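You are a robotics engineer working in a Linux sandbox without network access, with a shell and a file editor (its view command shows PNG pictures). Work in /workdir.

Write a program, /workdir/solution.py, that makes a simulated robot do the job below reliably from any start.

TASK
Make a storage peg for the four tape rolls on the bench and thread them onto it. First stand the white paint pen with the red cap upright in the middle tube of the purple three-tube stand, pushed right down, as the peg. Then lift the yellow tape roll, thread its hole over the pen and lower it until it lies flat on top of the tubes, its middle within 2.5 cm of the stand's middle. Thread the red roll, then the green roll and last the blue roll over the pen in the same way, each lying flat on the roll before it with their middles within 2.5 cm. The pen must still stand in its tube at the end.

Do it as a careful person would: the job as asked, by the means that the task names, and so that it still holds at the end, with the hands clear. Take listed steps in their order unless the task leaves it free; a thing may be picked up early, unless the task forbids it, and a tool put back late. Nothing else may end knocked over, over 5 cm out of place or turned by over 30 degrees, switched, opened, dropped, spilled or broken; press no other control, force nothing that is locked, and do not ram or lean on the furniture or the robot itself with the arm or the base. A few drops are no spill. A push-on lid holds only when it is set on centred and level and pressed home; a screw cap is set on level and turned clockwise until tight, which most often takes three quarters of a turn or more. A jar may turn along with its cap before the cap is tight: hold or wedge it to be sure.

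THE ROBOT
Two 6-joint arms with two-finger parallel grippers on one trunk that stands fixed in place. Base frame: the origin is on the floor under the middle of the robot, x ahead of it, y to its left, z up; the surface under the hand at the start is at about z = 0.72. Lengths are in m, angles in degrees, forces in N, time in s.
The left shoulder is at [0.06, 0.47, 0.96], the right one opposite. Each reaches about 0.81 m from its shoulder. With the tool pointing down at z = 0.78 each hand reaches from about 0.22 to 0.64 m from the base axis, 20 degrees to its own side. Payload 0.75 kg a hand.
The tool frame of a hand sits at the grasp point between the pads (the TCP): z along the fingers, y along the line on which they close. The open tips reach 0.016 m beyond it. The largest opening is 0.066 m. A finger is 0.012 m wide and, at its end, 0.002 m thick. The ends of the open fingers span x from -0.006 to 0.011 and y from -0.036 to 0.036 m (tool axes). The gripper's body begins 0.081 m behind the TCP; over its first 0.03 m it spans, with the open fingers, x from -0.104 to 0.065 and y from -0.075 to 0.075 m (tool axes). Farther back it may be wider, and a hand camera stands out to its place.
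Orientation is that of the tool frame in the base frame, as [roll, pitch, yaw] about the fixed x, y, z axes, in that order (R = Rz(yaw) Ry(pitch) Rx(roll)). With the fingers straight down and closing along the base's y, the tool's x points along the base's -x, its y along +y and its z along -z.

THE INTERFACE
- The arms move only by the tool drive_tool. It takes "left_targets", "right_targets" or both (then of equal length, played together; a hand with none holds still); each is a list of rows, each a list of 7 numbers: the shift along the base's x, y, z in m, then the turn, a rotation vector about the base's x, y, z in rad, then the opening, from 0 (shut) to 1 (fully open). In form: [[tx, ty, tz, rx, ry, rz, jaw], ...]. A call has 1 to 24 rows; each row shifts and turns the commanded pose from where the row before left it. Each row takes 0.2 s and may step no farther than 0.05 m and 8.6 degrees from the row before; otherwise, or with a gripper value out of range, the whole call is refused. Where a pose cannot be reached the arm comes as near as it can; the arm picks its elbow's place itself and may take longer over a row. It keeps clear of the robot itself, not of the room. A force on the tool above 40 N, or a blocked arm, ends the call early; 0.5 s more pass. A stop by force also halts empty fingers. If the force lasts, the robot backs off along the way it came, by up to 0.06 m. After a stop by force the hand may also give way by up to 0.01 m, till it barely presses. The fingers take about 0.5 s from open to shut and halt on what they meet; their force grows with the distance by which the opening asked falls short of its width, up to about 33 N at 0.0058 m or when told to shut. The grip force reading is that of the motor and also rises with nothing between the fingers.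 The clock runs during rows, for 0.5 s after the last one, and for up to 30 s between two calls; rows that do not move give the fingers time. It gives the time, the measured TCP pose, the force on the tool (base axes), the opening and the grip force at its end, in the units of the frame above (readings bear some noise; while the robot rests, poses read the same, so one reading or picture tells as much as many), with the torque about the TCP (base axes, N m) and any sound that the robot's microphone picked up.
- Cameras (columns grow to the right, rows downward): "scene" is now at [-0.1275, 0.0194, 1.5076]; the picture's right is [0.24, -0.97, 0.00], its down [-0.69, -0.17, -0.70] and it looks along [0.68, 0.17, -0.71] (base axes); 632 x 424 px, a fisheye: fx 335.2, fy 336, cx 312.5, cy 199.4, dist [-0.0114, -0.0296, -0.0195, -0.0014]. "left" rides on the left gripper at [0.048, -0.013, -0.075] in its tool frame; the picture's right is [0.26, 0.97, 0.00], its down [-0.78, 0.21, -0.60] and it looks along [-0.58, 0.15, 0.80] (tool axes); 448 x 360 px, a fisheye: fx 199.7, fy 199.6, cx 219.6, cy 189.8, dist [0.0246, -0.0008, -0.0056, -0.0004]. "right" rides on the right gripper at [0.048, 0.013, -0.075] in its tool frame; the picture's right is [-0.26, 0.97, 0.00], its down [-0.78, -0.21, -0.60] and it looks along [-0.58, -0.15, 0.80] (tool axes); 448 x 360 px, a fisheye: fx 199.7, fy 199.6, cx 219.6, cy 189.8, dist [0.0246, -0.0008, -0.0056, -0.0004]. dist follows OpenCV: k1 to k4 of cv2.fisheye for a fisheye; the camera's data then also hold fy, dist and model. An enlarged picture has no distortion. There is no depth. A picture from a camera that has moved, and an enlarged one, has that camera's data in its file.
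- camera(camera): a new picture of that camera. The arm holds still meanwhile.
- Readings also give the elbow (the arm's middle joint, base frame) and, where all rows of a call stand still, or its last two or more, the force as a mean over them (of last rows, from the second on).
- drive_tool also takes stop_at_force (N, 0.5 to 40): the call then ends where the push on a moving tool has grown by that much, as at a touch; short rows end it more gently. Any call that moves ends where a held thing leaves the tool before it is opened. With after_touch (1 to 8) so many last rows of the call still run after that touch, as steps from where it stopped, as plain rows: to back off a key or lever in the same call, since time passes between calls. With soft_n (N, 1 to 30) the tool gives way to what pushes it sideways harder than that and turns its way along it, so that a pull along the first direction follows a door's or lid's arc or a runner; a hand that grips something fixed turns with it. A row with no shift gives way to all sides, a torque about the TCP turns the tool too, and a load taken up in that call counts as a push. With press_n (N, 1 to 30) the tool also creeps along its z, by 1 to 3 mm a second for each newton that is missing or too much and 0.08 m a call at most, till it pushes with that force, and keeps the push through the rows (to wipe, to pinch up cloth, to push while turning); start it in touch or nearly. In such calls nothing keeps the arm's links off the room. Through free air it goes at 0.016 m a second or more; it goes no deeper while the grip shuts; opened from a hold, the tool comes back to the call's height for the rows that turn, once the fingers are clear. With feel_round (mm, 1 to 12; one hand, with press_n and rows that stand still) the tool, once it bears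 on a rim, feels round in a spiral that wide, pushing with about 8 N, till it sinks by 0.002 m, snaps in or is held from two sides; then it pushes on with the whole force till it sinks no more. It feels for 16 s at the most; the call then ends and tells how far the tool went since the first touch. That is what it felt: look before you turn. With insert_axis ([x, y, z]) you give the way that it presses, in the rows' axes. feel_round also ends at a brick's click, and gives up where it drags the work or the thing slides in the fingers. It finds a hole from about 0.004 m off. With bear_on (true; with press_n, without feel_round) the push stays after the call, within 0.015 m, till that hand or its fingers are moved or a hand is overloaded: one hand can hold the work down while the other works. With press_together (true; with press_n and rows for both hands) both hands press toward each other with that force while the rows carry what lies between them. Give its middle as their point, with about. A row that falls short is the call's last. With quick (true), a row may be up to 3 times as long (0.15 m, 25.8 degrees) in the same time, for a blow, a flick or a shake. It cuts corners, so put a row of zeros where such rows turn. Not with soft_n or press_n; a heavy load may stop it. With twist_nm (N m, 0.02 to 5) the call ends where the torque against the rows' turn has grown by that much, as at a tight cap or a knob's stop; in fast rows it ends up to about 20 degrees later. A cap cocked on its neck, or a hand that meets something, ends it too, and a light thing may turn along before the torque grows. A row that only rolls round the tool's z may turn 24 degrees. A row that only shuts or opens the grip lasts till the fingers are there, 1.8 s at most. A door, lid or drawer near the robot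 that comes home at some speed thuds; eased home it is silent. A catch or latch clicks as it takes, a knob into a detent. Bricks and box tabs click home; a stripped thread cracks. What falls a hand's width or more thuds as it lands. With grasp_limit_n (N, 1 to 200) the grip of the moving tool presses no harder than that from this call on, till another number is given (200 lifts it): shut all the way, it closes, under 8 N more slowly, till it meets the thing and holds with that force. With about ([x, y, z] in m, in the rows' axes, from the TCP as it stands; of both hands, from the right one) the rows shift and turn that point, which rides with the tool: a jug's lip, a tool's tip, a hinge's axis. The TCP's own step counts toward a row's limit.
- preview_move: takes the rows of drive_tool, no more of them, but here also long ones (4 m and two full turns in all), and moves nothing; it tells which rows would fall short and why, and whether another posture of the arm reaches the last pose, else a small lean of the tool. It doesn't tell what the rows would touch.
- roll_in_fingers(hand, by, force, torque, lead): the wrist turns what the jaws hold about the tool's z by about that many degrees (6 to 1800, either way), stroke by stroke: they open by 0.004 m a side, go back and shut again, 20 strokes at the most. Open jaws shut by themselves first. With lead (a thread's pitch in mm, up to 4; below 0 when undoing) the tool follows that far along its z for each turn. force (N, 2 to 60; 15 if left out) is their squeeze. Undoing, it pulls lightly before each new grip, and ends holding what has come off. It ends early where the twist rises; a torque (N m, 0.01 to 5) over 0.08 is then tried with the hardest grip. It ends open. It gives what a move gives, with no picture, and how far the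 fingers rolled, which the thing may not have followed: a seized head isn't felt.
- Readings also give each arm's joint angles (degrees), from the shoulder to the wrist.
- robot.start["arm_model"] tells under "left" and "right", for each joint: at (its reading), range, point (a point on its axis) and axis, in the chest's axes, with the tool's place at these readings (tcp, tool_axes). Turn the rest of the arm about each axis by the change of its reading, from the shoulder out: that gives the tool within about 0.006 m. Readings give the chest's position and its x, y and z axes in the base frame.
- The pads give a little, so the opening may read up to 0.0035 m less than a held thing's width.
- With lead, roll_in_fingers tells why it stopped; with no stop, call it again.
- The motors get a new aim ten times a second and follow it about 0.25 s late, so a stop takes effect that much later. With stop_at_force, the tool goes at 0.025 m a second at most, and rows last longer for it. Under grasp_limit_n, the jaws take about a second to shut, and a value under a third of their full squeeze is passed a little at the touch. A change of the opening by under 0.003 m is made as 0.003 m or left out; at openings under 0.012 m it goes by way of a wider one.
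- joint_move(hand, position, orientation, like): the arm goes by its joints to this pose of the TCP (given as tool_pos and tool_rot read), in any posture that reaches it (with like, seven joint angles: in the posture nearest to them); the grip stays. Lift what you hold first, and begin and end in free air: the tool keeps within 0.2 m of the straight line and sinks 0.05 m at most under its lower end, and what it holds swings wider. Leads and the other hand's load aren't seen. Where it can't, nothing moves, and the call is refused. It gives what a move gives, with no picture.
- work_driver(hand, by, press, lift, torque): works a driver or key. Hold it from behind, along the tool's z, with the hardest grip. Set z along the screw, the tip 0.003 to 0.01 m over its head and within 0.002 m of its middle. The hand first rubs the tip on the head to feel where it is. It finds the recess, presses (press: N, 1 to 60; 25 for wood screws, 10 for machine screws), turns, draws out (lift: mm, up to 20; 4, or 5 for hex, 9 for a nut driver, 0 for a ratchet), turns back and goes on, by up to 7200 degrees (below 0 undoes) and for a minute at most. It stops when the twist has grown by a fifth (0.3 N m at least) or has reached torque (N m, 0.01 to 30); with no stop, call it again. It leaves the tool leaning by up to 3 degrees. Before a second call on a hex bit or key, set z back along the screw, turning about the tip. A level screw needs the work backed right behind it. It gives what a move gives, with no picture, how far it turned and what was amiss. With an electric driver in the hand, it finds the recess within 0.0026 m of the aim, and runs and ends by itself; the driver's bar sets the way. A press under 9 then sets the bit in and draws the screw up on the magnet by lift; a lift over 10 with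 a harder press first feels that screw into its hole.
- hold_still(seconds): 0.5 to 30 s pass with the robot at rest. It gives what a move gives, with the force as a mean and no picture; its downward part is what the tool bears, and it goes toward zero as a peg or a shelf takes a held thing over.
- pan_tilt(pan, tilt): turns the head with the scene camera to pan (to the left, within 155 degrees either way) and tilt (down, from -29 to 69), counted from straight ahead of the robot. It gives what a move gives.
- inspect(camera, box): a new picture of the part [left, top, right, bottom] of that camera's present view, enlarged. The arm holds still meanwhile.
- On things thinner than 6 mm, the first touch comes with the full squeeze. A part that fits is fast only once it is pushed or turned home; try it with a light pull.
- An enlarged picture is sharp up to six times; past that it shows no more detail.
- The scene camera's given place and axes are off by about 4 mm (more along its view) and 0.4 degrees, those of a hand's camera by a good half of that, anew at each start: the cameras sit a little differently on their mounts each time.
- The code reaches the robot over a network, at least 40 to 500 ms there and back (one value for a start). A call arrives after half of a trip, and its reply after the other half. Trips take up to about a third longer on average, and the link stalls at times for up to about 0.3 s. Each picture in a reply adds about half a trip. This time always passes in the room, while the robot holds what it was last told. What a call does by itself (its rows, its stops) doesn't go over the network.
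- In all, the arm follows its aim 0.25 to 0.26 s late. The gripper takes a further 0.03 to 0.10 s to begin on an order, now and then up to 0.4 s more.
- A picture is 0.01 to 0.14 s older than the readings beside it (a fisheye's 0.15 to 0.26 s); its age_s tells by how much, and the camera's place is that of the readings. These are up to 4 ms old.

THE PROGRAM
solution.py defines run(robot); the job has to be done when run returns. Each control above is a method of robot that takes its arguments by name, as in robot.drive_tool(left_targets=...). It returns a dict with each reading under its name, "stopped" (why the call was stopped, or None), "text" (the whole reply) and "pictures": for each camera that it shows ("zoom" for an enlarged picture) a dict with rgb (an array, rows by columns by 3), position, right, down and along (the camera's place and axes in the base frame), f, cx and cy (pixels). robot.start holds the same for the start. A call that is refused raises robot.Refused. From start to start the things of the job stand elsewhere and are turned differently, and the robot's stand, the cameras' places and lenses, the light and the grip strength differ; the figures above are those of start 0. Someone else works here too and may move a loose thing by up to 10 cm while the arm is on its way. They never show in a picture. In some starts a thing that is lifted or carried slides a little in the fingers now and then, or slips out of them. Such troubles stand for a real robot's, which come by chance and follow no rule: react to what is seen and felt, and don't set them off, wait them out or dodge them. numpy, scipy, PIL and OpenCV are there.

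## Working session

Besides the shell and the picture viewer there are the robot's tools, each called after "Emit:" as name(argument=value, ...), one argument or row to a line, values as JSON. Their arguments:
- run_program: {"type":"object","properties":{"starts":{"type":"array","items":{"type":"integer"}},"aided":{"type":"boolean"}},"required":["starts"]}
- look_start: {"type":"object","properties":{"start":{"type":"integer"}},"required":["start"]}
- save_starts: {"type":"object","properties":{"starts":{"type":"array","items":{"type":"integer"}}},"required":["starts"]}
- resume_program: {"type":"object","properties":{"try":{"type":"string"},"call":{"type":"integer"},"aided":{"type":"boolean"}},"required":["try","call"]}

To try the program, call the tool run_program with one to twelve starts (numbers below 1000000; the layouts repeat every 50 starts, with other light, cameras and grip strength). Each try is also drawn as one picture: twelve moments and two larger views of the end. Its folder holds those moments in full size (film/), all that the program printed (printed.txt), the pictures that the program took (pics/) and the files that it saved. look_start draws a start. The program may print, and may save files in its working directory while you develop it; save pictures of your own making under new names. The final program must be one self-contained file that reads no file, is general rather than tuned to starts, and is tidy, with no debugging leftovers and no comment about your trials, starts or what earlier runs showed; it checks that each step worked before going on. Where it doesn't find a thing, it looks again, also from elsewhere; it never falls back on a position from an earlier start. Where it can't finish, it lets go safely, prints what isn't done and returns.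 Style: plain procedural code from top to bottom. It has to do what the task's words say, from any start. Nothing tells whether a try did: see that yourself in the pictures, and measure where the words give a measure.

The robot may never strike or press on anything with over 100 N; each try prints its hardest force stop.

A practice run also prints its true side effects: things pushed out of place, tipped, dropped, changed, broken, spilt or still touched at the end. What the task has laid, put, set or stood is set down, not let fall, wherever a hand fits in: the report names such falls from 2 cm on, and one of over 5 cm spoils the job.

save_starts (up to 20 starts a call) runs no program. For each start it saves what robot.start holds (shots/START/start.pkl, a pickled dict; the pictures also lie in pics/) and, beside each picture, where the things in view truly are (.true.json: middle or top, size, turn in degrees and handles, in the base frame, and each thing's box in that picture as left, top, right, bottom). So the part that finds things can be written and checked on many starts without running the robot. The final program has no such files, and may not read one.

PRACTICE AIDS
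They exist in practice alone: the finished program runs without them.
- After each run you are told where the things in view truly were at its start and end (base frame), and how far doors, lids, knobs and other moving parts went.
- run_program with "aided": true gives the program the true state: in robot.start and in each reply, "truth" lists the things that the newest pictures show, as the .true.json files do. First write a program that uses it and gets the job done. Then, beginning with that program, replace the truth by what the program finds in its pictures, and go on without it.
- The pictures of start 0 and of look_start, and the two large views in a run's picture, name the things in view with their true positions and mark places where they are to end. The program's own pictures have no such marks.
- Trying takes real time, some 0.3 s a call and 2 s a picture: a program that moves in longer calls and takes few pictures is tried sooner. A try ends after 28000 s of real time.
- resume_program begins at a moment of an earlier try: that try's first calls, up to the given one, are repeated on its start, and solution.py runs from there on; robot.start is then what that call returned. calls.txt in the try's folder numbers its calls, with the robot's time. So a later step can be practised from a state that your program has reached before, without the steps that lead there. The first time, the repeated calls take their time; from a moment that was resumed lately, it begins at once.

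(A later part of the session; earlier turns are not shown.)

View /workdir/m.png

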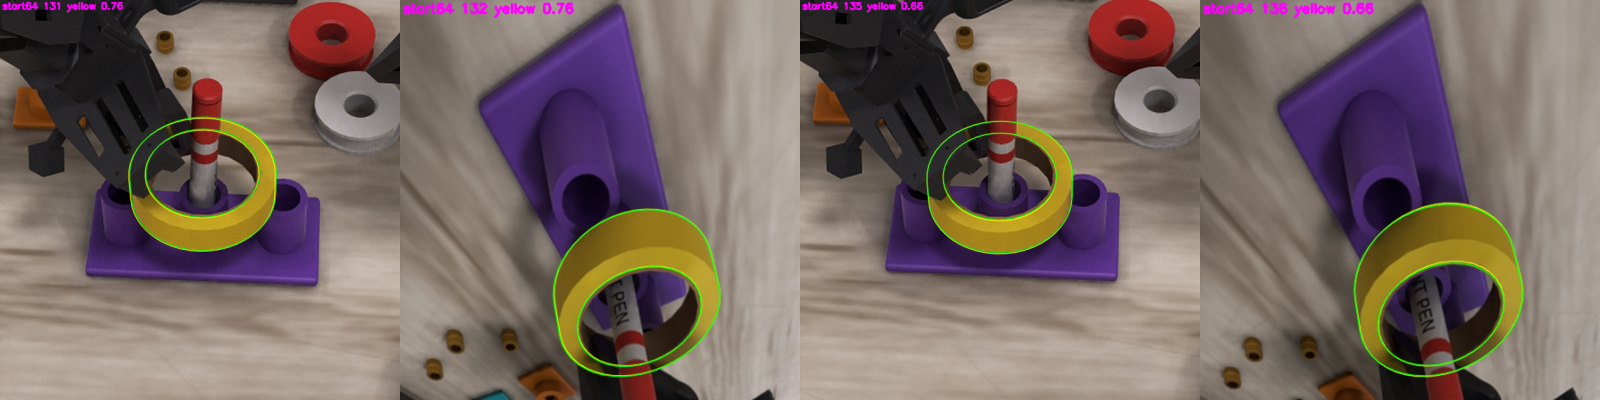

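```bash
cd /workdir; wc -l core.py dbg.py; sed -n 1,420p core.py
```

```text
  982 core.py
   90 dbg.py
 1072 total
"""Stand the paint pen in the stand's middle tube and thread the four tape rolls onto it.

Poses are 4 x 4 matrices in the base frame. Things are measured by fitting their outlines to
enlarged pictures. A hand is steered onto a thing by its own camera; what it holds is steered
to its place by the other hand's camera and the scene camera, both lined up on the stand.
"""
import cv2
import numpy as np
from numpy.linalg import inv, norm
from scipy.ndimage import distance_transform_edt
from scipy.spatial.transform import Rotation

BENCH = 0.72
UP = np.array([0.0, 0.0, 1.0])
SIDE = {"left": -1, "right": 1}
OTHER = {"left": "right", "right": "left"}
FULL_OPENING, NARROW_OPENING, TIGHT_OPENING = 0.066, 0.034, 0.024
CARRY_HEIGHT = 0.92
# The front and the top of the robot's own deck.
DECK_FRONT, DECK_TOP = 0.186, 0.835
# Cross-sections of the gripper: z in the tool frame, and its extent toward +x, -x and each y.
GRIPPER_SECTIONS = [(0.016, 0.008, 0.006, 0.021), (-0.005, 0.01, 0.008, 0.024),
                    (-0.025, 0.011, 0.018, 0.03), (-0.045, 0.016, 0.028, 0.04),
                    (-0.068, 0.057, 0.028, 0.04), (-0.082, 0.057, 0.028, 0.07),
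                    (-0.1, 0.05, 0.1, 0.07), (-0.12, 0.04, 0.106, 0.06),
                    (-0.14, 0.035, 0.1, 0.05), (-0.17, 0.035, 0.04, 0.04)]
GRIPPER = np.array([[(front if np.cos(a) > 0 else back) * np.cos(a), side * np.sin(a), z]
                    for z, front, back, side in GRIPPER_SECTIONS for a in np.arange(20) * np.pi / 10])
# The middles of the cells, 1 cm wide, into which the space over the bench is divided.
CELLS = np.moveaxis(np.mgrid[0.1:0.8:0.01, -0.8:0.8:0.01, BENCH:BENCH + 0.2:0.01], 0, -1)

# Rolls in their order: outer radius, outer radius of the card core, height. Origin in the middle.
ROLLS = {"yellow": (0.045, 0.035, 0.02), "red": (0.045, 0.035, 0.02),
         "green": (0.045, 0.035, 0.02), "blue": (0.048, 0.0375, 0.012)}
# The stand has its origin under its middle and its tubes along y.
TUBE_TOP, TUBE_FLOOR, TUBE_PITCH = 0.048, 0.008, 0.05
# The pen has its origin at its foot and z toward the cap.
PEN_LENGTH, PEN_RADIUS, PEN_GRIP = 0.1355, 0.0081, 0.07
# How far the fingers may lean in a grip, so that the hand clears the pen, and the trouble of each.
PEN_LEANS, ROLL_LEANS = [(40, 0), (35, 0.5), (30, 1)], [(45, 0), (50, 0.5), (40, 2)]
# Lowest hue, highest hue and lowest saturation of each colour.
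COLOURS = {"yellow": (41, 70, 0.4), "red": (-18, 14, 0.4), "green": (85, 155, 0.25),
           "blue": (205, 243, 0.35), "purple": (246, 295, 0.33)}

reading = {}  # the newest readings of the robot
way = {}      # for each hand, the way in which each joint turned last
jaw = {}      # for each hand, the opening asked last
views = {}    # for each camera, a whole picture; a hand camera's pose is that in its tool frame
known = {}    # for the stand and each loose thing, the pose at which it was seen last
placed = {}   # for each thing that is in its place, its pose in the stand's frame
tried = []    # the tool poses at which a hand has set out to grip something
room = np.ones(CELLS.shape[:3])  # for each cell, its distance from the things not in the job


# ---------------------------------------------------------------- poses

def frame(position=(0, 0, 0), axes=np.eye(3)):
    pose = np.eye(4)
    pose[:3, :3], pose[:3, 3] = axes, position
    return pose


def turn(vector):
    return Rotation.from_rotvec(vector).as_matrix()


def yawed(degrees):
    return turn(np.radians(degrees) * UP)


def unit(vector):
    return vector / max(norm(vector), 1e-12)


def carry(pose, points):
    return np.asarray(points) @ pose[:3, :3].T + pose[:3, 3]


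def between(a, b):
    """The shift and the turn, both in base axes, that lead from pose a to pose b."""
    return np.r_[b[:3, 3] - a[:3, 3], Rotation.from_matrix(b[:3, :3] @ a[:3, :3].T).as_rotvec()]


def moved(pose, step):
    return frame(pose[:3, 3] + step[:3], turn(step[3:]) @ pose[:3, :3])


def raised(pose, height):
    return frame(height * UP) @ pose


def tilt_of(pose):
    return np.degrees(np.arccos(np.clip(pose[2, 2], -1, 1)))


def upright(pose):
    """The pose's axes after the smallest turn that brings its z upward."""
    return turn(unit(np.cross(pose[:3, 2], UP)) * np.radians(tilt_of(pose))) @ pose[:3, :3]


def pointing(heading, lean):
    """Tool axes with the fingers leaning from straight down toward a heading, camera below."""
    return yawed(heading) @ turn([0, np.radians(180 - lean), 0])


# ---------------------------------------------------------------- arms

def shoulder(hand):
    return np.array([0.06, -0.47 * SIDE[hand], 0.96])


def joints(hand, pose):
    """The six joint angles for a tool pose (as for a right arm) and the arm's stretch."""
    wrist = carry(pose, [0, 0, -0.2]) - shoulder(hand)
    upper, fore, kink, stretch = np.hypot(0.0595, 0.3), 0.3, np.arctan2(0.0595, 0.3), norm(wrist)
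    at_shoulder, at_elbow = np.arccos(np.clip(
        [(upper**2 + stretch**2 - fore**2) / (2 * upper * stretch),
         (upper**2 + fore**2 - stretch**2) / (2 * upper * fore)], -1, 1))
    base = np.arctan2(wrist[1], wrist[0])
    lift = np.arctan2(norm(wrist[:2]), wrist[2]) - at_shoulder - kink
    elbow = np.pi - at_elbow + kink
    rest = Rotation.from_euler("ZY", [base, lift + elbow]).as_matrix().T @ pose[:3, :3]
    wrist_angles = [np.arctan2(rest[1, 2], rest[0, 2]), np.arccos(np.clip(rest[2, 2], -1, 1)),
                    np.arctan2(rest[2, 1], -rest[2, 0])]
    return np.degrees([base, lift, elbow, *wrist_angles]), stretch


def pose_at(hand, angles):
    upper = Rotation.from_euler("ZY", angles[:2], degrees=True)
    fore = upper * Rotation.from_euler("Y", angles[2], degrees=True)
    tool = fore * Rotation.from_euler("ZYZ", angles[3:], degrees=True)
    reach = upper.apply([0.0595, 0, 0.3]) + fore.apply(0.3 * UP) + tool.apply(0.2 * UP)
    return frame(shoulder(hand) + reach, tool.as_matrix())


def strain(hand, pose):
    """How awkward a tool pose is; from 100 on the arm cannot take it."""
    angles, stretch = joints(hand, pose)
    wrist = carry(pose, [0, 0, -0.2])
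    nearness = np.array([(stretch - 0.52) / 0.078, (0.3 - stretch) / 0.12, (40 - angles[4]) / 26,
                         (angles[4] - 90) / 30, (abs(angles[3]) - 80) / 80,
                         (abs(angles[5]) - 130) / 36, (angles[1] - 55) / 12,
                         (0.2 - norm(wrist[:2])) / 0.1])
    effort = (stretch / 0.6) ** 2 + (max(stretch - 0.57, 0) / 0.007) ** 2 + (angles[3] / 150) ** 2
    return effort + np.sum(np.maximum(nearness, 0) ** 2) + 100 * np.any(nearness > 1)


def tool_pose(hand):
    axes = Rotation.from_euler("xyz", reading[hand + "_tool_rot"], degrees=True).as_matrix()
    return frame(reading[hand + "_tool_pos"], axes)


def aim_for(hand, pose):
    """The command that holds the tool at a pose: friction makes each joint trail its aim."""
    angles, stretch = joints(hand, pose)
    return pose_at(hand, angles + way[hand] * [0.1, 3.7 * stretch**2, 0.4, 0.2, 0.2, 0.1])


def drive(robot, hand, rows, **options):
    """Play rows of shifts and turns; False if the robot stopped early."""
    for first in range(0, len(rows), 24):
        targets = [[*map(float, row), jaw[hand]] for row in rows[first:first + 24]]
        try:
            reading.update(robot.drive_tool(**{hand + "_targets": targets}, **options))
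        except robot.Refused:
            return False
        if reading["stopped"]:
            return False
    return True


def follow(robot, hand, path):
    """Lead the tool from where it is through a list of poses."""
    angles, aim, rows = joints(hand, tool_pose(hand))[0], aim_for(hand, tool_pose(hand)), []
    for pose in path:
        before, angles = angles, joints(hand, pose)[0]
        way[hand] = np.where(abs(angles - before) > 0.06, np.sign(angles - before), way[hand])
        step, aim = between(aim, aim_for(hand, pose)), aim_for(hand, pose)
        parts = 1 + int(max(norm(step[:3]) / 0.049, norm(step[3:]) / 0.148))
        rows += [step / parts] * parts
    return drive(robot, hand, rows)


def line(start, goal, pace):
    step = between(start, goal)
    count = 1 + int(max(norm(step[:3]) / pace, norm(step[3:]) / 0.1))
    return [moved(start, step * (i + 1) / count) for i in range(count)]


def arc(hand, start, goal, pace):
    """A path on which the joints turn evenly while the tool's height changes evenly too."""
    a, b = joints(hand, start)[0], joints(hand, goal)[0]
    count = 1 + int(max(norm(between(start, goal)[:3]) / pace, max(abs(b - a)) / (200 * pace)))
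    shares = np.arange(1, count + 1) / count
    path = [pose_at(hand, a + share * (b - a)) for share in shares]
    heights = start[2, 3] + shares * (goal[2, 3] - start[2, 3])
    return [raised(pose, height - pose[2, 3]) for pose, height in zip(path, heights)]


def move(robot, hand, goal, pace=0.02):
    return follow(robot, hand, line(tool_pose(hand), goal, pace))


def settle(robot, hand, goal, pace=0.008, across=0.0015, down=0.002):
    """Move in a line, and correct until the readings are within the given distances."""
    for _ in range(4):
        if not move(robot, hand, goal, pace):
            return False
        miss = between(tool_pose(hand), goal)
        if norm(miss[:2]) < across and abs(miss[2]) < down:
            break
    return True


def touch_down(robot, hand, lowest, force):
    """Let the tool creep down till it bears on something or has sunk to a height; then ease off."""
    start = tool_pose(hand)
    for count in range(7):
        before = tool_pose(hand)[2, 3]
        if not drive(robot, hand, [np.zeros(6)] * 5, press_n=force, insert_axis=[0, 0, -1]):
            return False
        after = tool_pose(hand)[2, 3]
        if after < lowest or (count and before - after < 0.001):
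            break
    way[hand] = np.sign(joints(hand, raised(start, -0.01))[0] - joints(hand, start)[0])
    return move(robot, hand, raised(tool_pose(hand), 0.0008 * force))


def set_opening(robot, hand, width):
    jaw[hand] = float(min(width / FULL_OPENING, 1))
    return drive(robot, hand, [np.zeros(6)] * 2)


def holding(hand):
    return jaw[hand] == 0 and 0.003 < reading[hand + "_gripper_width"] < 0.022


def at_height(pose, height):
    return raised(pose, max(height - pose[2, 3], 0))


def travel(robot, hand, goal, pace=0.04, height=CARRY_HEIGHT):
    """Go straight up, and then across to above a goal, clear of the things on the bench."""
    start = at_height(tool_pose(hand), height)
    rise = line(tool_pose(hand), start, pace / 2) if tool_pose(hand)[2, 3] < height - 0.01 else []
    return follow(robot, hand, rise + arc(hand, start, at_height(goal, height), pace))


def park(robot, hand):
    """Take a hand up and to its own side, out of the way and out of the scene camera's view."""
    goal = frame([0.33, -0.48 * SIDE[hand], 0.98], pointing(15 * SIDE[hand], 10))
    if norm(between(tool_pose(hand), goal)[:3]) > 0.05:
        travel(robot, hand, goal)


# ---------------------------------------------------------------- pictures

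def picture(data):
    axes = np.c_[data["right"], data["down"], data["along"]]
    return {"rgb": np.asarray(data["rgb"], np.float32), "dist": data.get("dist"),
            "pose": frame(data["position"], Rotation.from_matrix(axes).as_matrix()),
            "f": np.array([data["f"], data.get("fy", data["f"])]),
            "centre": np.array([data["cx"], data["cy"]])}


def project(pic, points):
    local = carry(inv(pic["pose"]), np.atleast_2d(points))
    if pic["dist"] is None:
        return pic["centre"] + pic["f"] * local[:, :2] / np.maximum(local[:, 2:], 0.01)
    radius = norm(local[:, :2], axis=1, keepdims=True) + 1e-12
    angle = np.arctan2(radius, local[:, 2:])
    bent = angle * np.polyval([*pic["dist"][::-1], 1], angle**2)
    return pic["centre"] + pic["f"] * local[:, :2] * bent / radius


def whole_view(robot, camera):
    pic = picture(robot.camera(camera=camera)["pictures"][camera])
    mount = pic["pose"] if camera == "scene" else inv(tool_pose(camera)) @ pic["pose"]
    views[camera] = {**pic, "pose": mount}
    return pic


def close_view(robot, camera, things, margin=14):
    """An enlarged picture of some things, given by name and pose; None if they are out of view."""
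    view = dict(views[camera])
    if camera != "scene":
        view["pose"] = tool_pose(camera) @ view["pose"]
    points = np.vstack([carry(pose, outline) for name, pose in things.items()
                        for _, _, outline in outlines(name, pose, view)])
    pixels, size = project(view, points), view["rgb"].shape[1::-1]
    low, high = np.clip([pixels.min(0) - margin, pixels.max(0) + margin], 0, size).astype(int)
    if min(high - low) < 24:
        return None
    try:
        reply = robot.inspect(camera=camera, box=[*low.tolist(), *high.tolist()])
    except robot.Refused:
        return None
    return picture(reply["pictures"]["zoom"])


def top_view(pic):
    """A whole picture, redrawn as if its camera looked straight down on the bench."""
    eye, scale = pic["pose"][:3, 3], 400
    rows, columns = np.mgrid[:280, :640]
    points = np.c_[0.8 - rows.ravel() / scale, 0.8 - columns.ravel() / scale,
                   np.full(rows.size, BENCH)]
    pixels = project(pic, points).reshape(280, 640, 2).astype(np.float32)
    return {"rgb": cv2.remap(pic["rgb"], pixels, None, cv2.INTER_LINEAR), "dist": None,
            "pose": frame(eye, [[0, -1, 0], [-1, 0, 0], [0, 0, -1]]),
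            "f": np.full(2, scale * (eye[2] - BENCH)), "centre": scale * (0.8 - eye[1::-1])}


def colour_mask(pic, colour):
    if colour not in pic:
        hue, saturation, value = cv2.split(cv2.cvtColor(
            cv2.GaussianBlur(pic["rgb"] / 255, (0, 0), 0.7), cv2.COLOR_RGB2HSV))
        low, high, least = COLOURS[colour]
        pic[colour] = np.float32(((hue - low) % 360 < high - low) & (saturation > least)
                                 & (saturation * value > 0.06))
    return pic[colour]


# ---------------------------------------------------------------- outlines of the things

def circle(radius, z, y=0):
    angles = np.linspace(0, 2 * np.pi, 40, endpoint=False)
    return np.c_[radius * np.cos(angles), y + radius * np.sin(angles), np.full(40, z)]


def cylinder(eye, radius, low, high, y=0, faces=(True, True)):
    """The outline of a cylinder along z as seen from eye, with or without its two end faces."""
    half = np.arccos(min(1, radius / np.hypot(eye[0], eye[1] - y)))
    near, far = np.linspace(-half, half, 24), np.linspace(-half, half - 2 * np.pi, 24)
    lower = far if faces[0] and eye[2] < low else near
    upper = far if faces[1] and eye[2] > high else near
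    angles = np.r_[lower, upper[::-1]] + np.arctan2(eye[1] - y, eye[0])
    return np.c_[radius * np.cos(angles), y + radius * np.sin(angles), np.repeat([low, high], 24)]


def plate(eye):
    """The outline of the stand's foot, a slab with rounded edges, as seen from eye."""
    ball = np.vstack([circle(np.cos(a), np.sin(a))[::4] for a in np.linspace(-1.5, 1.5, 7)])
    points = np.vstack([[x, y, z] + 0.0023 * ball for x in (-0.0324, 0.0324)
                        for y in (-0.0724, 0.0724) for z in (0.0023, 0.0053)])
    shadow = (points - eye)[:, :2] / (points - eye)[:, 2:]
    return points[cv2.convexHull(np.float32(1000 * shadow), returnPoints=False)[:, 0]]


def outlines(name, pose, pic):
    """A thing's outlines in its own frame: colour (None: any edge), whether a hole, points.

    The first has the thing's colour; those of another colour belong to what covers the thing.
    """
    eye = carry(inv(pose), pic["pose"][:3, 3])
    if name == "stand":
        places = (-TUBE_PITCH, 0, TUBE_PITCH)
        tubes = [("purple", False, cylinder(eye, 0.0154, TUBE_FLOOR, TUBE_TOP, y)) for y in places]
        mouths = [(None, True, circle(0.011, TUBE_TOP, y)) for y in places]
        covers = [(roll, False, carry(placed[roll], outlines(roll, pose @ placed[roll], pic)[0][2]))
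                  for roll in ROLLS if roll in placed]
        return [("purple", False, plate(eye))] + tubes + mouths + covers
    if name in ("pen", "cap"):
        cap = ("red", False, cylinder(eye, 0.0086, 0.096, PEN_LENGTH, faces=(False, True)))
        band = ("red", False, cylinder(eye, PEN_RADIUS, 0.0775, 0.086, faces=(False, False)))
        barrel = (None, False, cylinder(eye, PEN_RADIUS, 0, 0.0775, faces=(True, False)))
        return [cap] if name == "cap" else [cap, band, barrel]
    radius, core, height = ROLLS[name]
    return [(name, False, cylinder(eye, radius, -height / 2, height / 2)),
            (name, True, circle(core, np.sign(eye[2]) * height / 2))]


def silhouette(parts, pose, pic, corner, size):
    """Where the colour of a thing with these outlines should show in a window of the picture."""
    image = np.zeros(size[::-1], np.float32)
    for colour, hole, outline in parts:
        if colour:
            pixels = np.clip(project(pic, carry(pose, outline)) - corner, -5000, 5000)
            cv2.fillPoly(image, [np.int32(pixels.round())], float(colour == parts[0][0] and not hole))
    return image


def matches(name, pose, pic, count=1):
    """The best shifts of a thing across a picture, by its colour: a list of (score, pose)."""
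    parts = outlines(name, pose, pic)
    colour, _, main = parts[0]
    pixels = np.vstack([project(pic, carry(pose, outline)) for _, _, outline in parts])
    depth = carry(inv(pic["pose"]) @ pose, main.mean(0))[2]
    rim = 1 + int(0.009 * pic["f"][0] / max(depth, 0.05))
    corner = np.maximum(pixels.min(0), -200).astype(int) - rim
    size = np.maximum(np.minimum(pixels.max(0), 850).astype(int) + rim - corner, 8)
    shape = silhouette(parts, pose, pic, corner, size)
    near, far = (cv2.dilate(shape, np.ones((2 * width + 1,) * 2)) for width in (rim // 3, rim))
    shape -= far - near
    mask = np.pad(colour_mask(pic, colour), [(size[1] // 2,) * 2, (size[0] // 2,) * 2])
    scores = cv2.matchTemplate(mask, shape, cv2.TM_CCORR) / max((shape > 0).sum(), 1)
    found = []
    for _ in range(count):
        _, score, _, place = cv2.minMaxLoc(scores)
        shift = (place - size // 2 - corner) * depth / pic["f"]
        found.append((score, frame(pic["pose"][:3, :2] @ shift) @ pose))
        cv2.circle(scores, place, 4 * rim, -1, -1)
    return found


def sample(image, pixels):
    return cv2.remap(image, np.float32(pixels), None, cv2.INTER_LINEAR,
                     borderMode=cv2.BORDER_REPLICATE)


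def edges(name, pose, pic, reach):
    """Look across the outlines, reach pixels each way, for their edges in the picture.

    Gives points of the thing, the normals and pixels of their edges, and how many were sought.
    """
    size = np.array(pic["rgb"].shape[1::-1])
    parts = outlines(name, pose, pic)
    shape = silhouette(parts, pose, pic, 0, size)
    steps = np.arange(-reach - 3, reach + 3.1, 0.5)
    found, sought = [], 0
    for colour, hole, outline in parts:
```

```bash
cd /workdir; sed -n 420,1000p core.py
```

```text
    for colour, hole, outline in parts:
        if colour != parts[0][0] and (colour or reach > 10):
            continue
        outline = np.vstack([outline, outline[:1]])
        trace = project(pic, carry(pose, outline))
        along = np.r_[0, np.cumsum(norm(np.diff(trace, axis=0), axis=1))]
        spots = np.linspace(0, along[-1] - 1, int(np.clip(along[-1] / 5, 12, 150)), endpoint=False)
        points, ahead = (np.stack([np.interp(spots + lead, along, c) for c in outline.T], 1)
                         for lead in (0, 1))
        pixels = project(pic, carry(pose, points))
        outward = np.sign(cv2.contourArea(np.float32(trace), True)) * (-1 if hole else 1)
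        normals = (project(pic, carry(pose, ahead)) - pixels)[:, ::-1] * [outward, -outward]
        normals /= norm(normals, axis=1, keepdims=True) + 1e-12
        lines = pixels[:, None] + steps[:, None] * normals[:, None]
        colours = sample(pic["rgb"], lines)
        within, without = sample(shape, [pixels - 2 * normals, pixels + 3 * normals]) > 0.5
        if colour:
            inside = sample(colour_mask(pic, colour), lines) > 0.5
            hits = inside[:, 3:-7] & inside[:, 5:-5] & ~inside[:, 6:-4] & ~inside[:, 8:-2]
            open_edge = within & ~without
        else:
            change = colours[:, 7:-3] - colours[:, 4:-6]
            contrast = norm(change, axis=2) + 2 * abs(change[..., 0] - change[..., 2])
            hits = contrast >= np.maximum(contrast.max(1, keepdims=True), 12)
            open_edge = within | (not hole)
        nearest = np.where(hits, abs(steps[5:-5]), np.inf).argmin(1) + 5
        window = nearest[:, None] + np.arange(-4, 5)
        slope = np.take_along_axis(norm(np.diff(colours, axis=1), axis=2) ** 2, window, 1) + 1e-6
        seen = pixels + np.average(steps[window] + 0.25, 1, slope)[:, None] * normals
        good = open_edge & hits.any(1) & np.all((seen > 2) & (seen < size - 3), axis=1)
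        found.append(np.c_[points, normals, seen][good])
        sought += open_edge.sum()
    found = np.vstack(found)
    return found[:, :3], found[:, 3:5], found[:, 5:], sought


def misfits(pose, pics, found):
    return np.concatenate([np.sum((project(pic, carry(pose, points)) - seen) * normals, axis=1)
                           for pic, (points, normals, seen, _) in zip(pics, found)])


def fit(name, guess, pics, shift=0.02, tilt=0.1, yaw=0.3, reaches=(30, 20, 12, 8, 5, 3)):
    """Fit a thing's pose to pictures; shift, tilt and yaw tell how far off the guess may be.

    Gives the pose and the share of the outlines that the pictures bear out.
    """
    trust = np.array([shift] * 3 + [tilt, tilt, yaw]) ** -2.0
    pose = guess
    for reach in reaches:
        found = [edges(name, pose, pic, reach) for pic in pics]
        for sharpness in (4, 6, 8):
            errors, scale = misfits(pose, pics, found), max(0.7, reach / sharpness)
            slopes = np.stack([(misfits(moved(pose, 1e-5 * step), pics, found) - errors) / 1e-5
                               for step in np.eye(6)], 1)
            weighted = slopes.T / (2 * scale * (1 + (errors / scale) ** 2)) ** 2
            pose = moved(pose, -np.linalg.solve(weighted @ slopes + np.diag(trust),
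                                                weighted @ errors + trust * between(guess, pose)))
    return pose, np.sum(abs(misfits(pose, pics, found)) < 1.5) / max(sum(f[3] for f in found), 1)


def locate(name, guess, pics, least, **limits):
    """A thing's pose in pictures that may show it some way off a guess; None if it is not there.

    Least is the share of its outlines that has to show.
    """
    pics = [pic for pic in pics if pic is not None]
    if not pics:
        return None
    starts = [guess] + [matches(name, guess, pic)[0][1] for pic in pics]
    pose, share = max((fit(name, start, pics, **limits) for start in starts), key=lambda r: r[1])
    return pose if share >= least else None


# ---------------------------------------------------------------- finding things

def lying(name, heading, x=0.4, y=0):
    """The pose of a thing that lies on the bench with its middle at x, y, turned to a heading."""
    if name == "pen":
        middle = frame([x, y, BENCH + PEN_RADIUS], yawed(heading) @ turn([0, -np.pi / 2, 0]))
        return middle @ frame(-PEN_LENGTH / 2 * UP)
    return frame([x, y, BENCH + (ROLLS[name][2] / 2 if name in ROLLS else 0)], yawed(heading))


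def barrel_shows(pose, pic):
    """The share of the pen's barrel that is whiter than the bench on both sides of it."""
    points = [[0, y, z] for y in (0, -0.018, 0.018) for z in np.linspace(0.008, 0.068, 10)]
    colours = sample(pic["rgb"], project(pic, carry(pose, points)).reshape(3, 10, 2))
    tint = np.ptp(colours, axis=2) / (colours.max(2) + 1)
    blue = colours[..., 2] / (colours[..., 0] + 1)
    return np.mean((tint[0] < 0.2) & (blue[0] > blue[1:].max(0) + 0.02))


def candidates(name, top):
    """The likeliest poses of a thing in a top view of the bench, the best first."""
    headings = {"pen": range(0, 360, 5), "stand": range(-90, 90, 10)}.get(name, [0])
    scored = [(score * (barrel_shows(pose, top) if name == "pen" else 1), pose)
              for heading in headings for score, pose in matches(name, lying(name, heading), top, 6)]
    poses = []
    for score, pose in sorted(scored, key=lambda match: -match[0]):
        if score > 0.2 and all(norm(between(pose, other)[:3]) > 0.05 for other in poses):
            poses.append(pose)
    return poses[:3]


def search(robot, name, camera):
    """Look over the bench for a thing and check the likeliest places in enlarged pictures."""
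    for guess in candidates(name, top_view(whole_view(robot, camera))):
        pose = locate(name, guess, [close_view(robot, camera, {name: guess})], 0.45,
                      shift=0.01, tilt=0.01 if name == "stand" else 0.1)
        if pose is not None:
            known[name] = pose
            return True
    return False


def find(robot, name):
    """Search with the scene camera, and then with the hands' cameras from several places."""
    if search(robot, name, "scene"):
        return True
    for x, y, lean in ((0.3, 0.1, -25), (0.42, 0.15, 0), (0.36, 0.42, -10)):
        for hand in ("right", "left"):
            jaw[hand] = 1.0
            travel(robot, hand, frame([x, -y * SIDE[hand], 0.93], pointing(20 * SIDE[hand], lean)))
            found = search(robot, name, hand)
            park(robot, hand)
            if found:
                return True
    return search(robot, name, "scene")


def posts(name, pose):
    """A thing as a few upright posts: the middle of each one's top, and the radius of each."""
    if name == "stand":
        parts = [(carry(pose, [[0, y, TUBE_TOP] for y in (-0.045, 0, 0.045)]), [0.04] * 3)]
        parts += [posts(other, pose @ placed[other]) for other in placed]
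        return [np.concatenate(column) for column in zip(*parts)]
    if name == "pen":
        return carry(pose, np.outer(np.linspace(0.01, 0.13, 6), UP)) + PEN_RADIUS * UP, [0.013] * 6
    return carry(pose, [ROLLS[name][2] / 2 * UP]), ROLLS[name][:1]


def clutter_mask(top):
    """Where a top view shows things on the bench other than the known ones; x of the bench's front."""
    colours = np.log(cv2.GaussianBlur(top["rgb"], (0, 0), 1.5) + 8)
    row = int(project(top, known["stand"][:3, 3])[0, 1])
    change = colours - np.median(colours[row - 20:row + 30, 160:480], axis=(0, 1))
    contrast = cv2.morphologyEx(colours[..., 2], cv2.MORPH_GRADIENT, np.ones((3, 3)))
    mask = np.float32((np.ptp(change, axis=2) > 0.11) | (change.mean(2) < -0.55) | (contrast > 0.2))
    last_row = np.flatnonzero(mask[:, 160:480].mean(1) < 0.5).max(initial=row)
    mask[last_row - 10:] = 0
    for name, pose in known.items():
        for point, radius in zip(*posts(name, pose)):
            ends = np.int32(project(top, [point, [*point[:2], BENCH]]))
            cv2.line(mask, *ends.tolist(), 0, int(900 * max(radius + 0.01, 0.04)))
    mask = cv2.morphologyEx(mask, cv2.MORPH_CLOSE, np.ones((5, 5)))
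    return cv2.morphologyEx(mask, cv2.MORPH_OPEN, np.ones((7, 7))), 0.8 - last_row / 400


def survey(name):
    """Note where the rolls other than the named one lie, and what else stands on the bench.

    A cell counts as filled if it and all the cells under it are in line with some clutter.
    Gives the x of the bench's front.
    """
    top = top_view(views["scene"])
    for other in set(ROLLS) - {name, *placed}:
        score, known[other] = matches(other, lying(other, 0), top)[0]
        if score < 0.5:
            del known[other]
    pixels = project(top, CELLS.reshape(-1, 3)).reshape(len(CELLS), -1, 2)
    mask, front = clutter_mask(top)
    in_line = sample(mask, pixels).reshape(room.shape) > 0.5
    filled = np.logical_and.accumulate(in_line, axis=2) & (CELLS[..., 2] < BENCH + 0.115)
    room[:] = 0.01 * distance_transform_edt(~filled) - 0.003
    return front


def stand_views(robot, hand, things):
    """Pictures of the stand and some things by the scene camera and a hand's camera.

    The stand's pose is taken anew from the first, and the hand camera's pose from the stand.
    """
    scene = close_view(robot, "scene", {"stand": known["stand"], **things})
    stand = locate("stand", known["stand"], [scene], 0.5, tilt=0.003)
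    if stand is not None:
        known["stand"] = stand
    elif not search(robot, "stand", "scene"):
        return []
    side = close_view(robot, hand, {"stand": known["stand"], **things})
    stand = locate("stand", known["stand"], [side], 0.5)
    if stand is None:
        return [scene]
    return [scene, {**side, "pose": known["stand"] @ inv(stand) @ side["pose"]}]


# ---------------------------------------------------------------- grips and places

def grip_on(name, lean, side):
    """The tool's pose in the frame of a thing that it holds.

    Side tells on which side a roll is held by its wall, or which way round the pen is held.
    """
    if name == "pen":
        axes = turn([0, np.pi / 2, 0]) @ pointing(0, lean) @ yawed(90 - 90 * side)
        tip = np.array([0.001 - PEN_RADIUS, 0, PEN_GRIP])
        return frame(tip - axes @ [0.011 if side * lean > 0 else -0.006, 0, 0.016], axes)
    radius, core, height = ROLLS[name]
    axes = pointing(0, lean)
    tip = np.array([0.2 * height * np.tan(np.radians(lean)), side * (radius + core - 0.005) / 2,
                    0.002 - height / 2])
    return frame(tip - axes @ [0.011 if lean > 0 else -0.006, 0, 0.016], axes)


def seat(name):
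    """Where a thing's origin is to end."""
    if name == "pen":
        return carry(known["stand"], TUBE_FLOOR * UP)
    heights = [size[2] for size in ROLLS.values()][:list(ROLLS).index(name) + 1]
    return carry(known["stand"], (TUBE_TOP + sum(heights) - heights[-1] / 2) * UP)


def over_stand(name):
    """Where a thing's origin waits, clear of the stand and the pen, before it is lowered."""
    height = TUBE_TOP + 0.035 if name == "pen" else TUBE_FLOOR + PEN_LENGTH + 0.06
    return carry(known["stand"], height * UP)


def lie_of(name, pose, heading):
    """A lying thing's frame for a grip: a roll's x to the heading, the pen's x upward."""
    side = unit(np.cross(pose[:3, 2], UP if name == "pen" else yawed(heading)[:, 0]))
    return frame(pose[:3, 3], np.c_[np.cross(side, pose[:3, 2]), side, pose[:3, 2]])


def hover(grasp, back, height):
    return raised(grasp @ frame(-back * UP), height)


def gap_to(points, names):
    """The least distance of some points from the clutter and the named things."""
    cells = np.clip(np.int32((points - CELLS[0, 0, 0]) / 0.01 + 0.5), 0, np.array(room.shape) - 1)
    gaps = [room[tuple(cells.T)].min()]
    for tops, radii in (posts(name, known[name]) for name in names):
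        apart = points[:, None] - tops
        gaps.append(np.maximum(norm(apart[..., :2], axis=2) - radii, apart[..., 2]).min())
    return min(gaps)


def trouble(hand, pose, names):
    """How awkward a tool pose is and how close to the deck and other things; 100 is too much."""
    points = carry(pose, GRIPPER)
    deck = np.maximum(points[:, 0] - DECK_FRONT, points[:, 2] - DECK_TOP).min() - 0.008
    gap = min(deck, gap_to(points, names))
    beyond = np.max((points[:, 0] - pose[0, 3])[points[:, 2] < BENCH + 0.1], initial=0)
    return (strain(hand, pose) + (max(0.02 - gap, 0) / 0.012) ** 2 + 15 * (gap < 0)
            + 100 * (deck < 0) + (max(beyond - 0.04, 0) / 0.03) ** 2)


def on_stand(name, pose):
    """Whether a thing is in the middle tube or round the pen, however well it sits."""
    return norm((pose[:3, 3] - seat(name))[:2]) < 0.03 and pose[2, 3] > seat(name)[2] - 0.006


def off_seat(name, pose):
    """How far across a thing is from its seat; the first roll has half the play along the tubes."""
    x, y, _ = (pose[:3, 3] - seat(name)) @ known["stand"][:3, :3]
    return np.hypot(x, 2 * y if name == "yellow" else y)


def best_pick(name, pose, hand, grip):
    """The trouble of taking a lying thing by a grip, and the heading at which it is least."""
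    others = set(known) - {name, "stand" if on_stand(name, pose) else name}
    options = []
    for heading in [0] if name == "pen" else SIDE[hand] * np.arange(-40, 111, 10):
        grasp = lie_of(name, pose, heading) @ grip
        repeats = sum(norm(old[:3] - grasp[:3]) < 0.5 and norm(old[:, 3] - grasp[:, 3]) < 0.03
                      for old in tried)
        options.append((trouble(hand, grasp, others) + trouble(hand, hover(grasp, 0.03, 0.04), others)
                        + strain(hand, at_height(grasp, CARRY_HEIGHT)) + 3 * repeats
                        + abs(heading - 50 * SIDE[hand]) / 100, heading))
    return min(options)


def best_put(name, hand, grip):
    """The trouble of bringing a held thing to its seat, and its axes with which it is least."""
    others = set(known) - {name, "stand"}
    facing = np.degrees(np.arctan2(grip[1, 2], grip[0, 2]))
    options = []
    for heading in np.arange(20, 111, 5):
        axes = yawed(SIDE[hand] * heading - facing)
        options.append((trouble(hand, frame(seat(name), axes) @ grip, others)
                        + strain(hand, frame(over_stand(name), axes) @ grip)
                        + ((heading - 65) / 50) ** 2, axes))
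    return min(options, key=lambda option: option[0])


def ways_to_seat(name):
    """Each hand and grip that can bring a thing to its seat: trouble, hand, grip, its axes there."""
    ways = []
    for hand in SIDE:
        for lean, cost in PEN_LEANS if name == "pen" else ROLL_LEANS:
            for side in (1, -1) if name == "pen" else (-SIDE[hand],):
                grip = grip_on(name, lean, side)
                more, axes = best_put(name, hand, grip)
                if more < 100:
                    ways.append((cost + more, hand, grip, axes))
    return ways


def plan(name, pose, ways):
    """The best way to take a thing from a pose to its seat: trouble, hand, grip, heading, axes."""
    options = [(np.inf, None, None, None, None)]
    for cost, hand, grip, axes in ways:
        more, heading = best_pick(name, pose, hand, grip)
        options.append((cost + more, hand, grip, heading, axes))
    return min(options, key=lambda option: option[0])


def plan_shift(name, ways, front, limit):
    """A way to lay a thing where it can be taken well: hand, grip, heading and its new pose.

    None if all the ways are more trouble than the limit.
    """
    others = set(known) - {name}
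    spots = [lying(name, heading, x, y) for x in np.arange(front + 0.06, known["stand"][0, 3], 0.025)
             for y in np.arange(-0.3, 0.31, 0.03)
             for heading in (range(-90, 91, 30) if name == "pen" else [0])]
    start = posts(name, known[name])[0].mean(0)
    options = []
    for spot in spots:
        points, radii = posts(name, spot)
        gap = gap_to(points * [1, 1, 0], others) - radii[0]
        if gap > 0.012 and points[:, 0].max() < known["stand"][0, 3] + 0.02:
            options.append((10 * norm(points.mean(0) - start) + (max(0.04 - gap, 0) / 0.015) ** 2, spot))
    picks = [(*best_pick(name, known[name], hand, grip), hand, grip) for hand in SIDE
             for grip in (grip_on(name, lean, side) for lean in (-15, 20) for side in (1, -1))]
    best = (limit, None)
    for cost, spot in sorted(options, key=lambda option: option[0]):
        if cost > best[0]:
            break
        cost += plan(name, spot, ways)[0]
        for more, heading, hand, grip in picks:
            if cost + more < best[0]:
                put, turned = best_pick(name, spot, hand, grip)
                if cost + more + put < best[0]:
                    best = (cost + more + put, (hand, grip, heading, lie_of(name, spot, turned)))
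    return best[1]


def watch(robot, hand):
    """Bring a hand's camera to where it sees the stand past its open fingers."""
    target = carry(known["stand"], 0.075 * UP)
    options = []
    for heading in SIDE[hand] * np.arange(50, 111, 10):
        axes = pointing(heading, 45)
        eye = target - 0.27 * axes @ unit(np.array([-0.06, -0.02 * SIDE[hand], 1]))
        goal = frame(eye - axes @ views[hand]["pose"][:3, 3], axes)
        options.append((strain(hand, goal) + ((abs(heading) - 70) / 50) ** 2, goal))
    goal = min(options, key=lambda option: option[0])[1]
    jaw[hand] = 1.0
    if norm(between(tool_pose(hand), goal)[:3]) > 0.03:
        travel(robot, hand, goal)


# ---------------------------------------------------------------- the steps

def let_go(robot, hand, opening):
    """Open the fingers and draw them up and out."""
    set_opening(robot, hand, opening)
    move(robot, hand, hover(tool_pose(hand), 0.015, 0.045), 0.008)


def pick_up(robot, name, hand, grip, heading):
    """Close in on a lying thing by the hand's own camera until two looks agree, and grip it.

    The fingertips feel for the bench; on the stand they stop short of the roll underneath.
    """
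    pose = lie_of(name, known.pop(name), heading)
    expected, stacked = pose[:3, 3], on_stand(name, pose)
    tried.append(pose @ grip)
    cramped = stacked or gap_to(carry(pose @ grip, GRIPPER), known) < 0.004
    opening = TIGHT_OPENING if cramped else NARROW_OPENING
    jaw[hand] = TIGHT_OPENING / FULL_OPENING if stacked else 1.0
    if not travel(robot, hand, hover(pose @ grip, 0.04, 0)):
        return False
    for look in range(4):
        back, height, margin = (0.015, 0.025, 18) if look else (0.04, 0.05, 45)
        if not settle(robot, hand, hover(pose @ grip, back, height), 0.02, 0.005, 0.006):
            return False
        seen = locate(name, pose, [close_view(robot, hand, {name: pose}, margin)], 0.45)
        if seen is None or norm((seen[:3, 3] - expected)[:2]) > 0.042:
            return False
        change, pose = norm(between(pose, seen)[:2]), lie_of(name, seen, heading)
        if trouble(hand, pose @ grip, ()) >= 100:
            known[name] = pose
            return False
        if look and change < 0.008:
            break
    else:
        return False
    set_opening(robot, hand, opening)
    grasp = pose @ grip
    there = settle(robot, hand, raised(grasp, 0.012), 0.008, opening / 11, 0.004)
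    if there and stacked:
        there = settle(robot, hand, raised(grasp, 0.003), 0.004, 0.003, 0.0015)
    elif there:
        there = touch_down(robot, hand, grasp[2, 3] - 0.006, 4)
    if there:
        set_opening(robot, hand, 0)
    if not holding(hand):
        let_go(robot, hand, opening)
    return holding(hand)


def lay_down(robot, hand, goal, height):
    """Carry a held thing at a height to a tool pose at which it rests on the bench, and let go."""
    if (travel(robot, hand, goal, 0.025, height)
            and settle(robot, hand, raised(goal, 0.018), 0.015, 0.004, 0.004)):
        touch_down(robot, hand, goal[2, 3] - 0.02, 4)
    let_go(robot, hand, NARROW_OPENING)


def shift_over(robot, name, hand, grip, heading, spot):
    """Lay a thing at another spot on the bench."""
    if pick_up(robot, name, hand, grip, heading):
        goal = spot @ grip
        lay_down(robot, hand, raised(goal, min(tool_pose(hand)[2, 3] - goal[2, 3], 0.012)),
                 CARRY_HEIGHT if placed else BENCH + 0.1)


def next_for_pen(place):
    """Where the held pen's foot may go next on its way down; None once it is in the tube."""
    goal, mouth = seat("pen"), TUBE_TOP - TUBE_FLOOR
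    height, miss = place[2] - goal[2], norm((place - goal)[:2])
    if height < mouth - 0.005 and miss < 0.008:
        return None
    if miss < 0.0015 and mouth + 0.001 < height < mouth + 0.012:
        return goal + (mouth - 0.014) * UP
    return goal + (mouth + (0.006 if miss < 0.006 else 0.018)) * UP


def next_for_roll(name, place, tool):
    """Where a held roll's middle may go next on its way down; None once it lies on its seat.

    A roll is led a little toward the hand, which leaves its inner finger room beside the pen;
    the first roll not along the tubes, since it only just spans the outer two.
    """
    axes = known["stand"][:3, :3]
    toward_hand = (carry(tool, -0.05 * UP) - place) @ axes * [1, name != "yellow", 0]
    goal = seat(name) + 0.0045 * axes @ unit(toward_hand)
    height, miss = place[2] - goal[2], norm((place - goal)[:2])
    top = carry(known["stand"] @ placed["pen"], PEN_LENGTH * UP)
    if place[2] > top[2] and norm((place - top)[:2]) > 0.008:
        return top + 0.035 * UP
    if miss < 0.0045 and height < 0.003:
        return None
    return goal + (0 if miss < 0.004 and height < 0.015 else 0.008) * UP


def lower(robot, name, hand, grip):
    """Steer a held thing down onto its seat, measuring it before each move; push the pen home."""
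    pushed = False
    for _ in range(14):
        watch(robot, OTHER[hand])
        tool = tool_pose(hand)
        guess = tool @ inv(grip)
        pose = locate(name, guess, stand_views(robot, OTHER[hand], {name: guess}), 0.3, tilt=0.2)
        if pose is None or not holding(hand):
            return False
        grip, height = inv(pose) @ tool, pose[2, 3] - seat(name)[2]
        place = next_for_pen(pose[:3, 3]) if name == "pen" else next_for_roll(name, pose[:3, 3], tool)
        if place is None and (name != "pen" or pushed and height < 0.005):
            return True
        pushed = place is None
        if pushed:
            went = touch_down(robot, hand, tool[2, 3] - height - 0.004, 5)
        else:
            goals = {yaw: frame(place, yawed(yaw) @ upright(pose)) @ grip for yaw in range(-40, 41, 10)}
            goal = goals[min(goals, key=lambda yaw: trouble(hand, goals[yaw], ()) + abs(yaw) / 4)]
            across = 0.0015 if place[2] > seat(name)[2] else 0.004
            went = trouble(hand, goal, ()) < 100 and settle(robot, hand, goal, 0.007, across)
        if not went:
            return False
    return False


def bring(robot, name, hand, grip, axes):
    """Carry a held thing to its seat and let go of it there; failing that, put it back."""
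    source, goal = tool_pose(hand), frame(over_stand(name), axes) @ grip
    if travel(robot, hand, goal, 0.025, goal[2, 3]) and lower(robot, name, hand, grip):
        wall = max(reading[hand + "_gripper_width"], 0.01)
        let_go(robot, hand, NARROW_OPENING if name == "pen" else wall + 0.007)
        return True
    if holding(hand):
        lay_down(robot, hand, source, CARRY_HEIGHT)
    return False


def check(robot, name, hand):
    """Look with a hand's camera and the scene camera: does a thing sit well, does the pen stand?"""
    watch(robot, hand)
    pics = stand_views(robot, hand, {name: frame(seat(name)), "cap": frame(seat("pen"))})
    park(robot, hand)
    pose = locate(name, frame(seat(name)), pics, 0.45, tilt=0.2)
    if pose is None or not on_stand(name, pose):
        return False, False
    known[name] = pose
    sits = (pose[2, 3] < seat(name)[2] + 0.007 and off_seat(name, pose) < 0.016
            and tilt_of(pose) < (12 if name == "pen" else 4))
    if name == "pen":
        return sits, sits
    cap = locate("cap", known["stand"] @ placed["pen"], pics, 0.2)
    if cap is None or not on_stand("pen", cap):
        return sits, False
    placed["pen"] = inv(known["stand"]) @ cap
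    return sits, True


def put_in_place(robot, name):
    """Take a thing to its seat until it is seen to sit well; gives what is amiss, if anything."""
    known.pop(name, None)
    for _ in range(10):
        for hand in SIDE:
            park(robot, hand)
        if not find(robot, "stand"):
            return "the stand was not found"
        if name not in known and not find(robot, name):
            return "it was not found"
        front = survey(name)
        ways = ways_to_seat(name)
        cost, hand, grip, heading, axes = plan(name, known[name], ways)
        shift = plan_shift(name, ways, front, min(cost, 100)) if cost > 15 else None
        if shift is not None:
            shift_over(robot, name, *shift)
        elif cost >= 100:
            del known[name]
        elif pick_up(robot, name, hand, grip, heading):
            set_down = bring(robot, name, hand, grip, axes)
            park(robot, hand)
            sits, pen_stands = check(robot, name, OTHER[hand])
            if set_down and not (sits and pen_stands):
                sits, pen_stands = check(robot, name, hand)
            if sits and (set_down or name == "pen"):
                placed[name] = inv(known["stand"]) @ known.pop(name)
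                return None if pen_stands else "the pen is no longer seen to stand in its tube"
    return "it could not be brought to its place"


def run(robot):
    reading.update(robot.start)
    for hand in SIDE:
        way[hand], jaw[hand] = np.zeros(6), 1.0
        whole_view(robot, hand)
    reading.update(robot.pan_tilt(pan=3, tilt=54))
    steps = ["pen", *ROLLS]
    for number, name in enumerate(steps):
        amiss = put_in_place(robot, name)
        if amiss:
            for hand in SIDE:
                park(robot, hand)
            print(f"Stopped at the {name if name == 'pen' else name + ' roll'}: {amiss}.")
            print("Not done:", ", ".join(steps[number:]))
            return
    print("The pen stands in the middle tube with the four rolls round it.")
```

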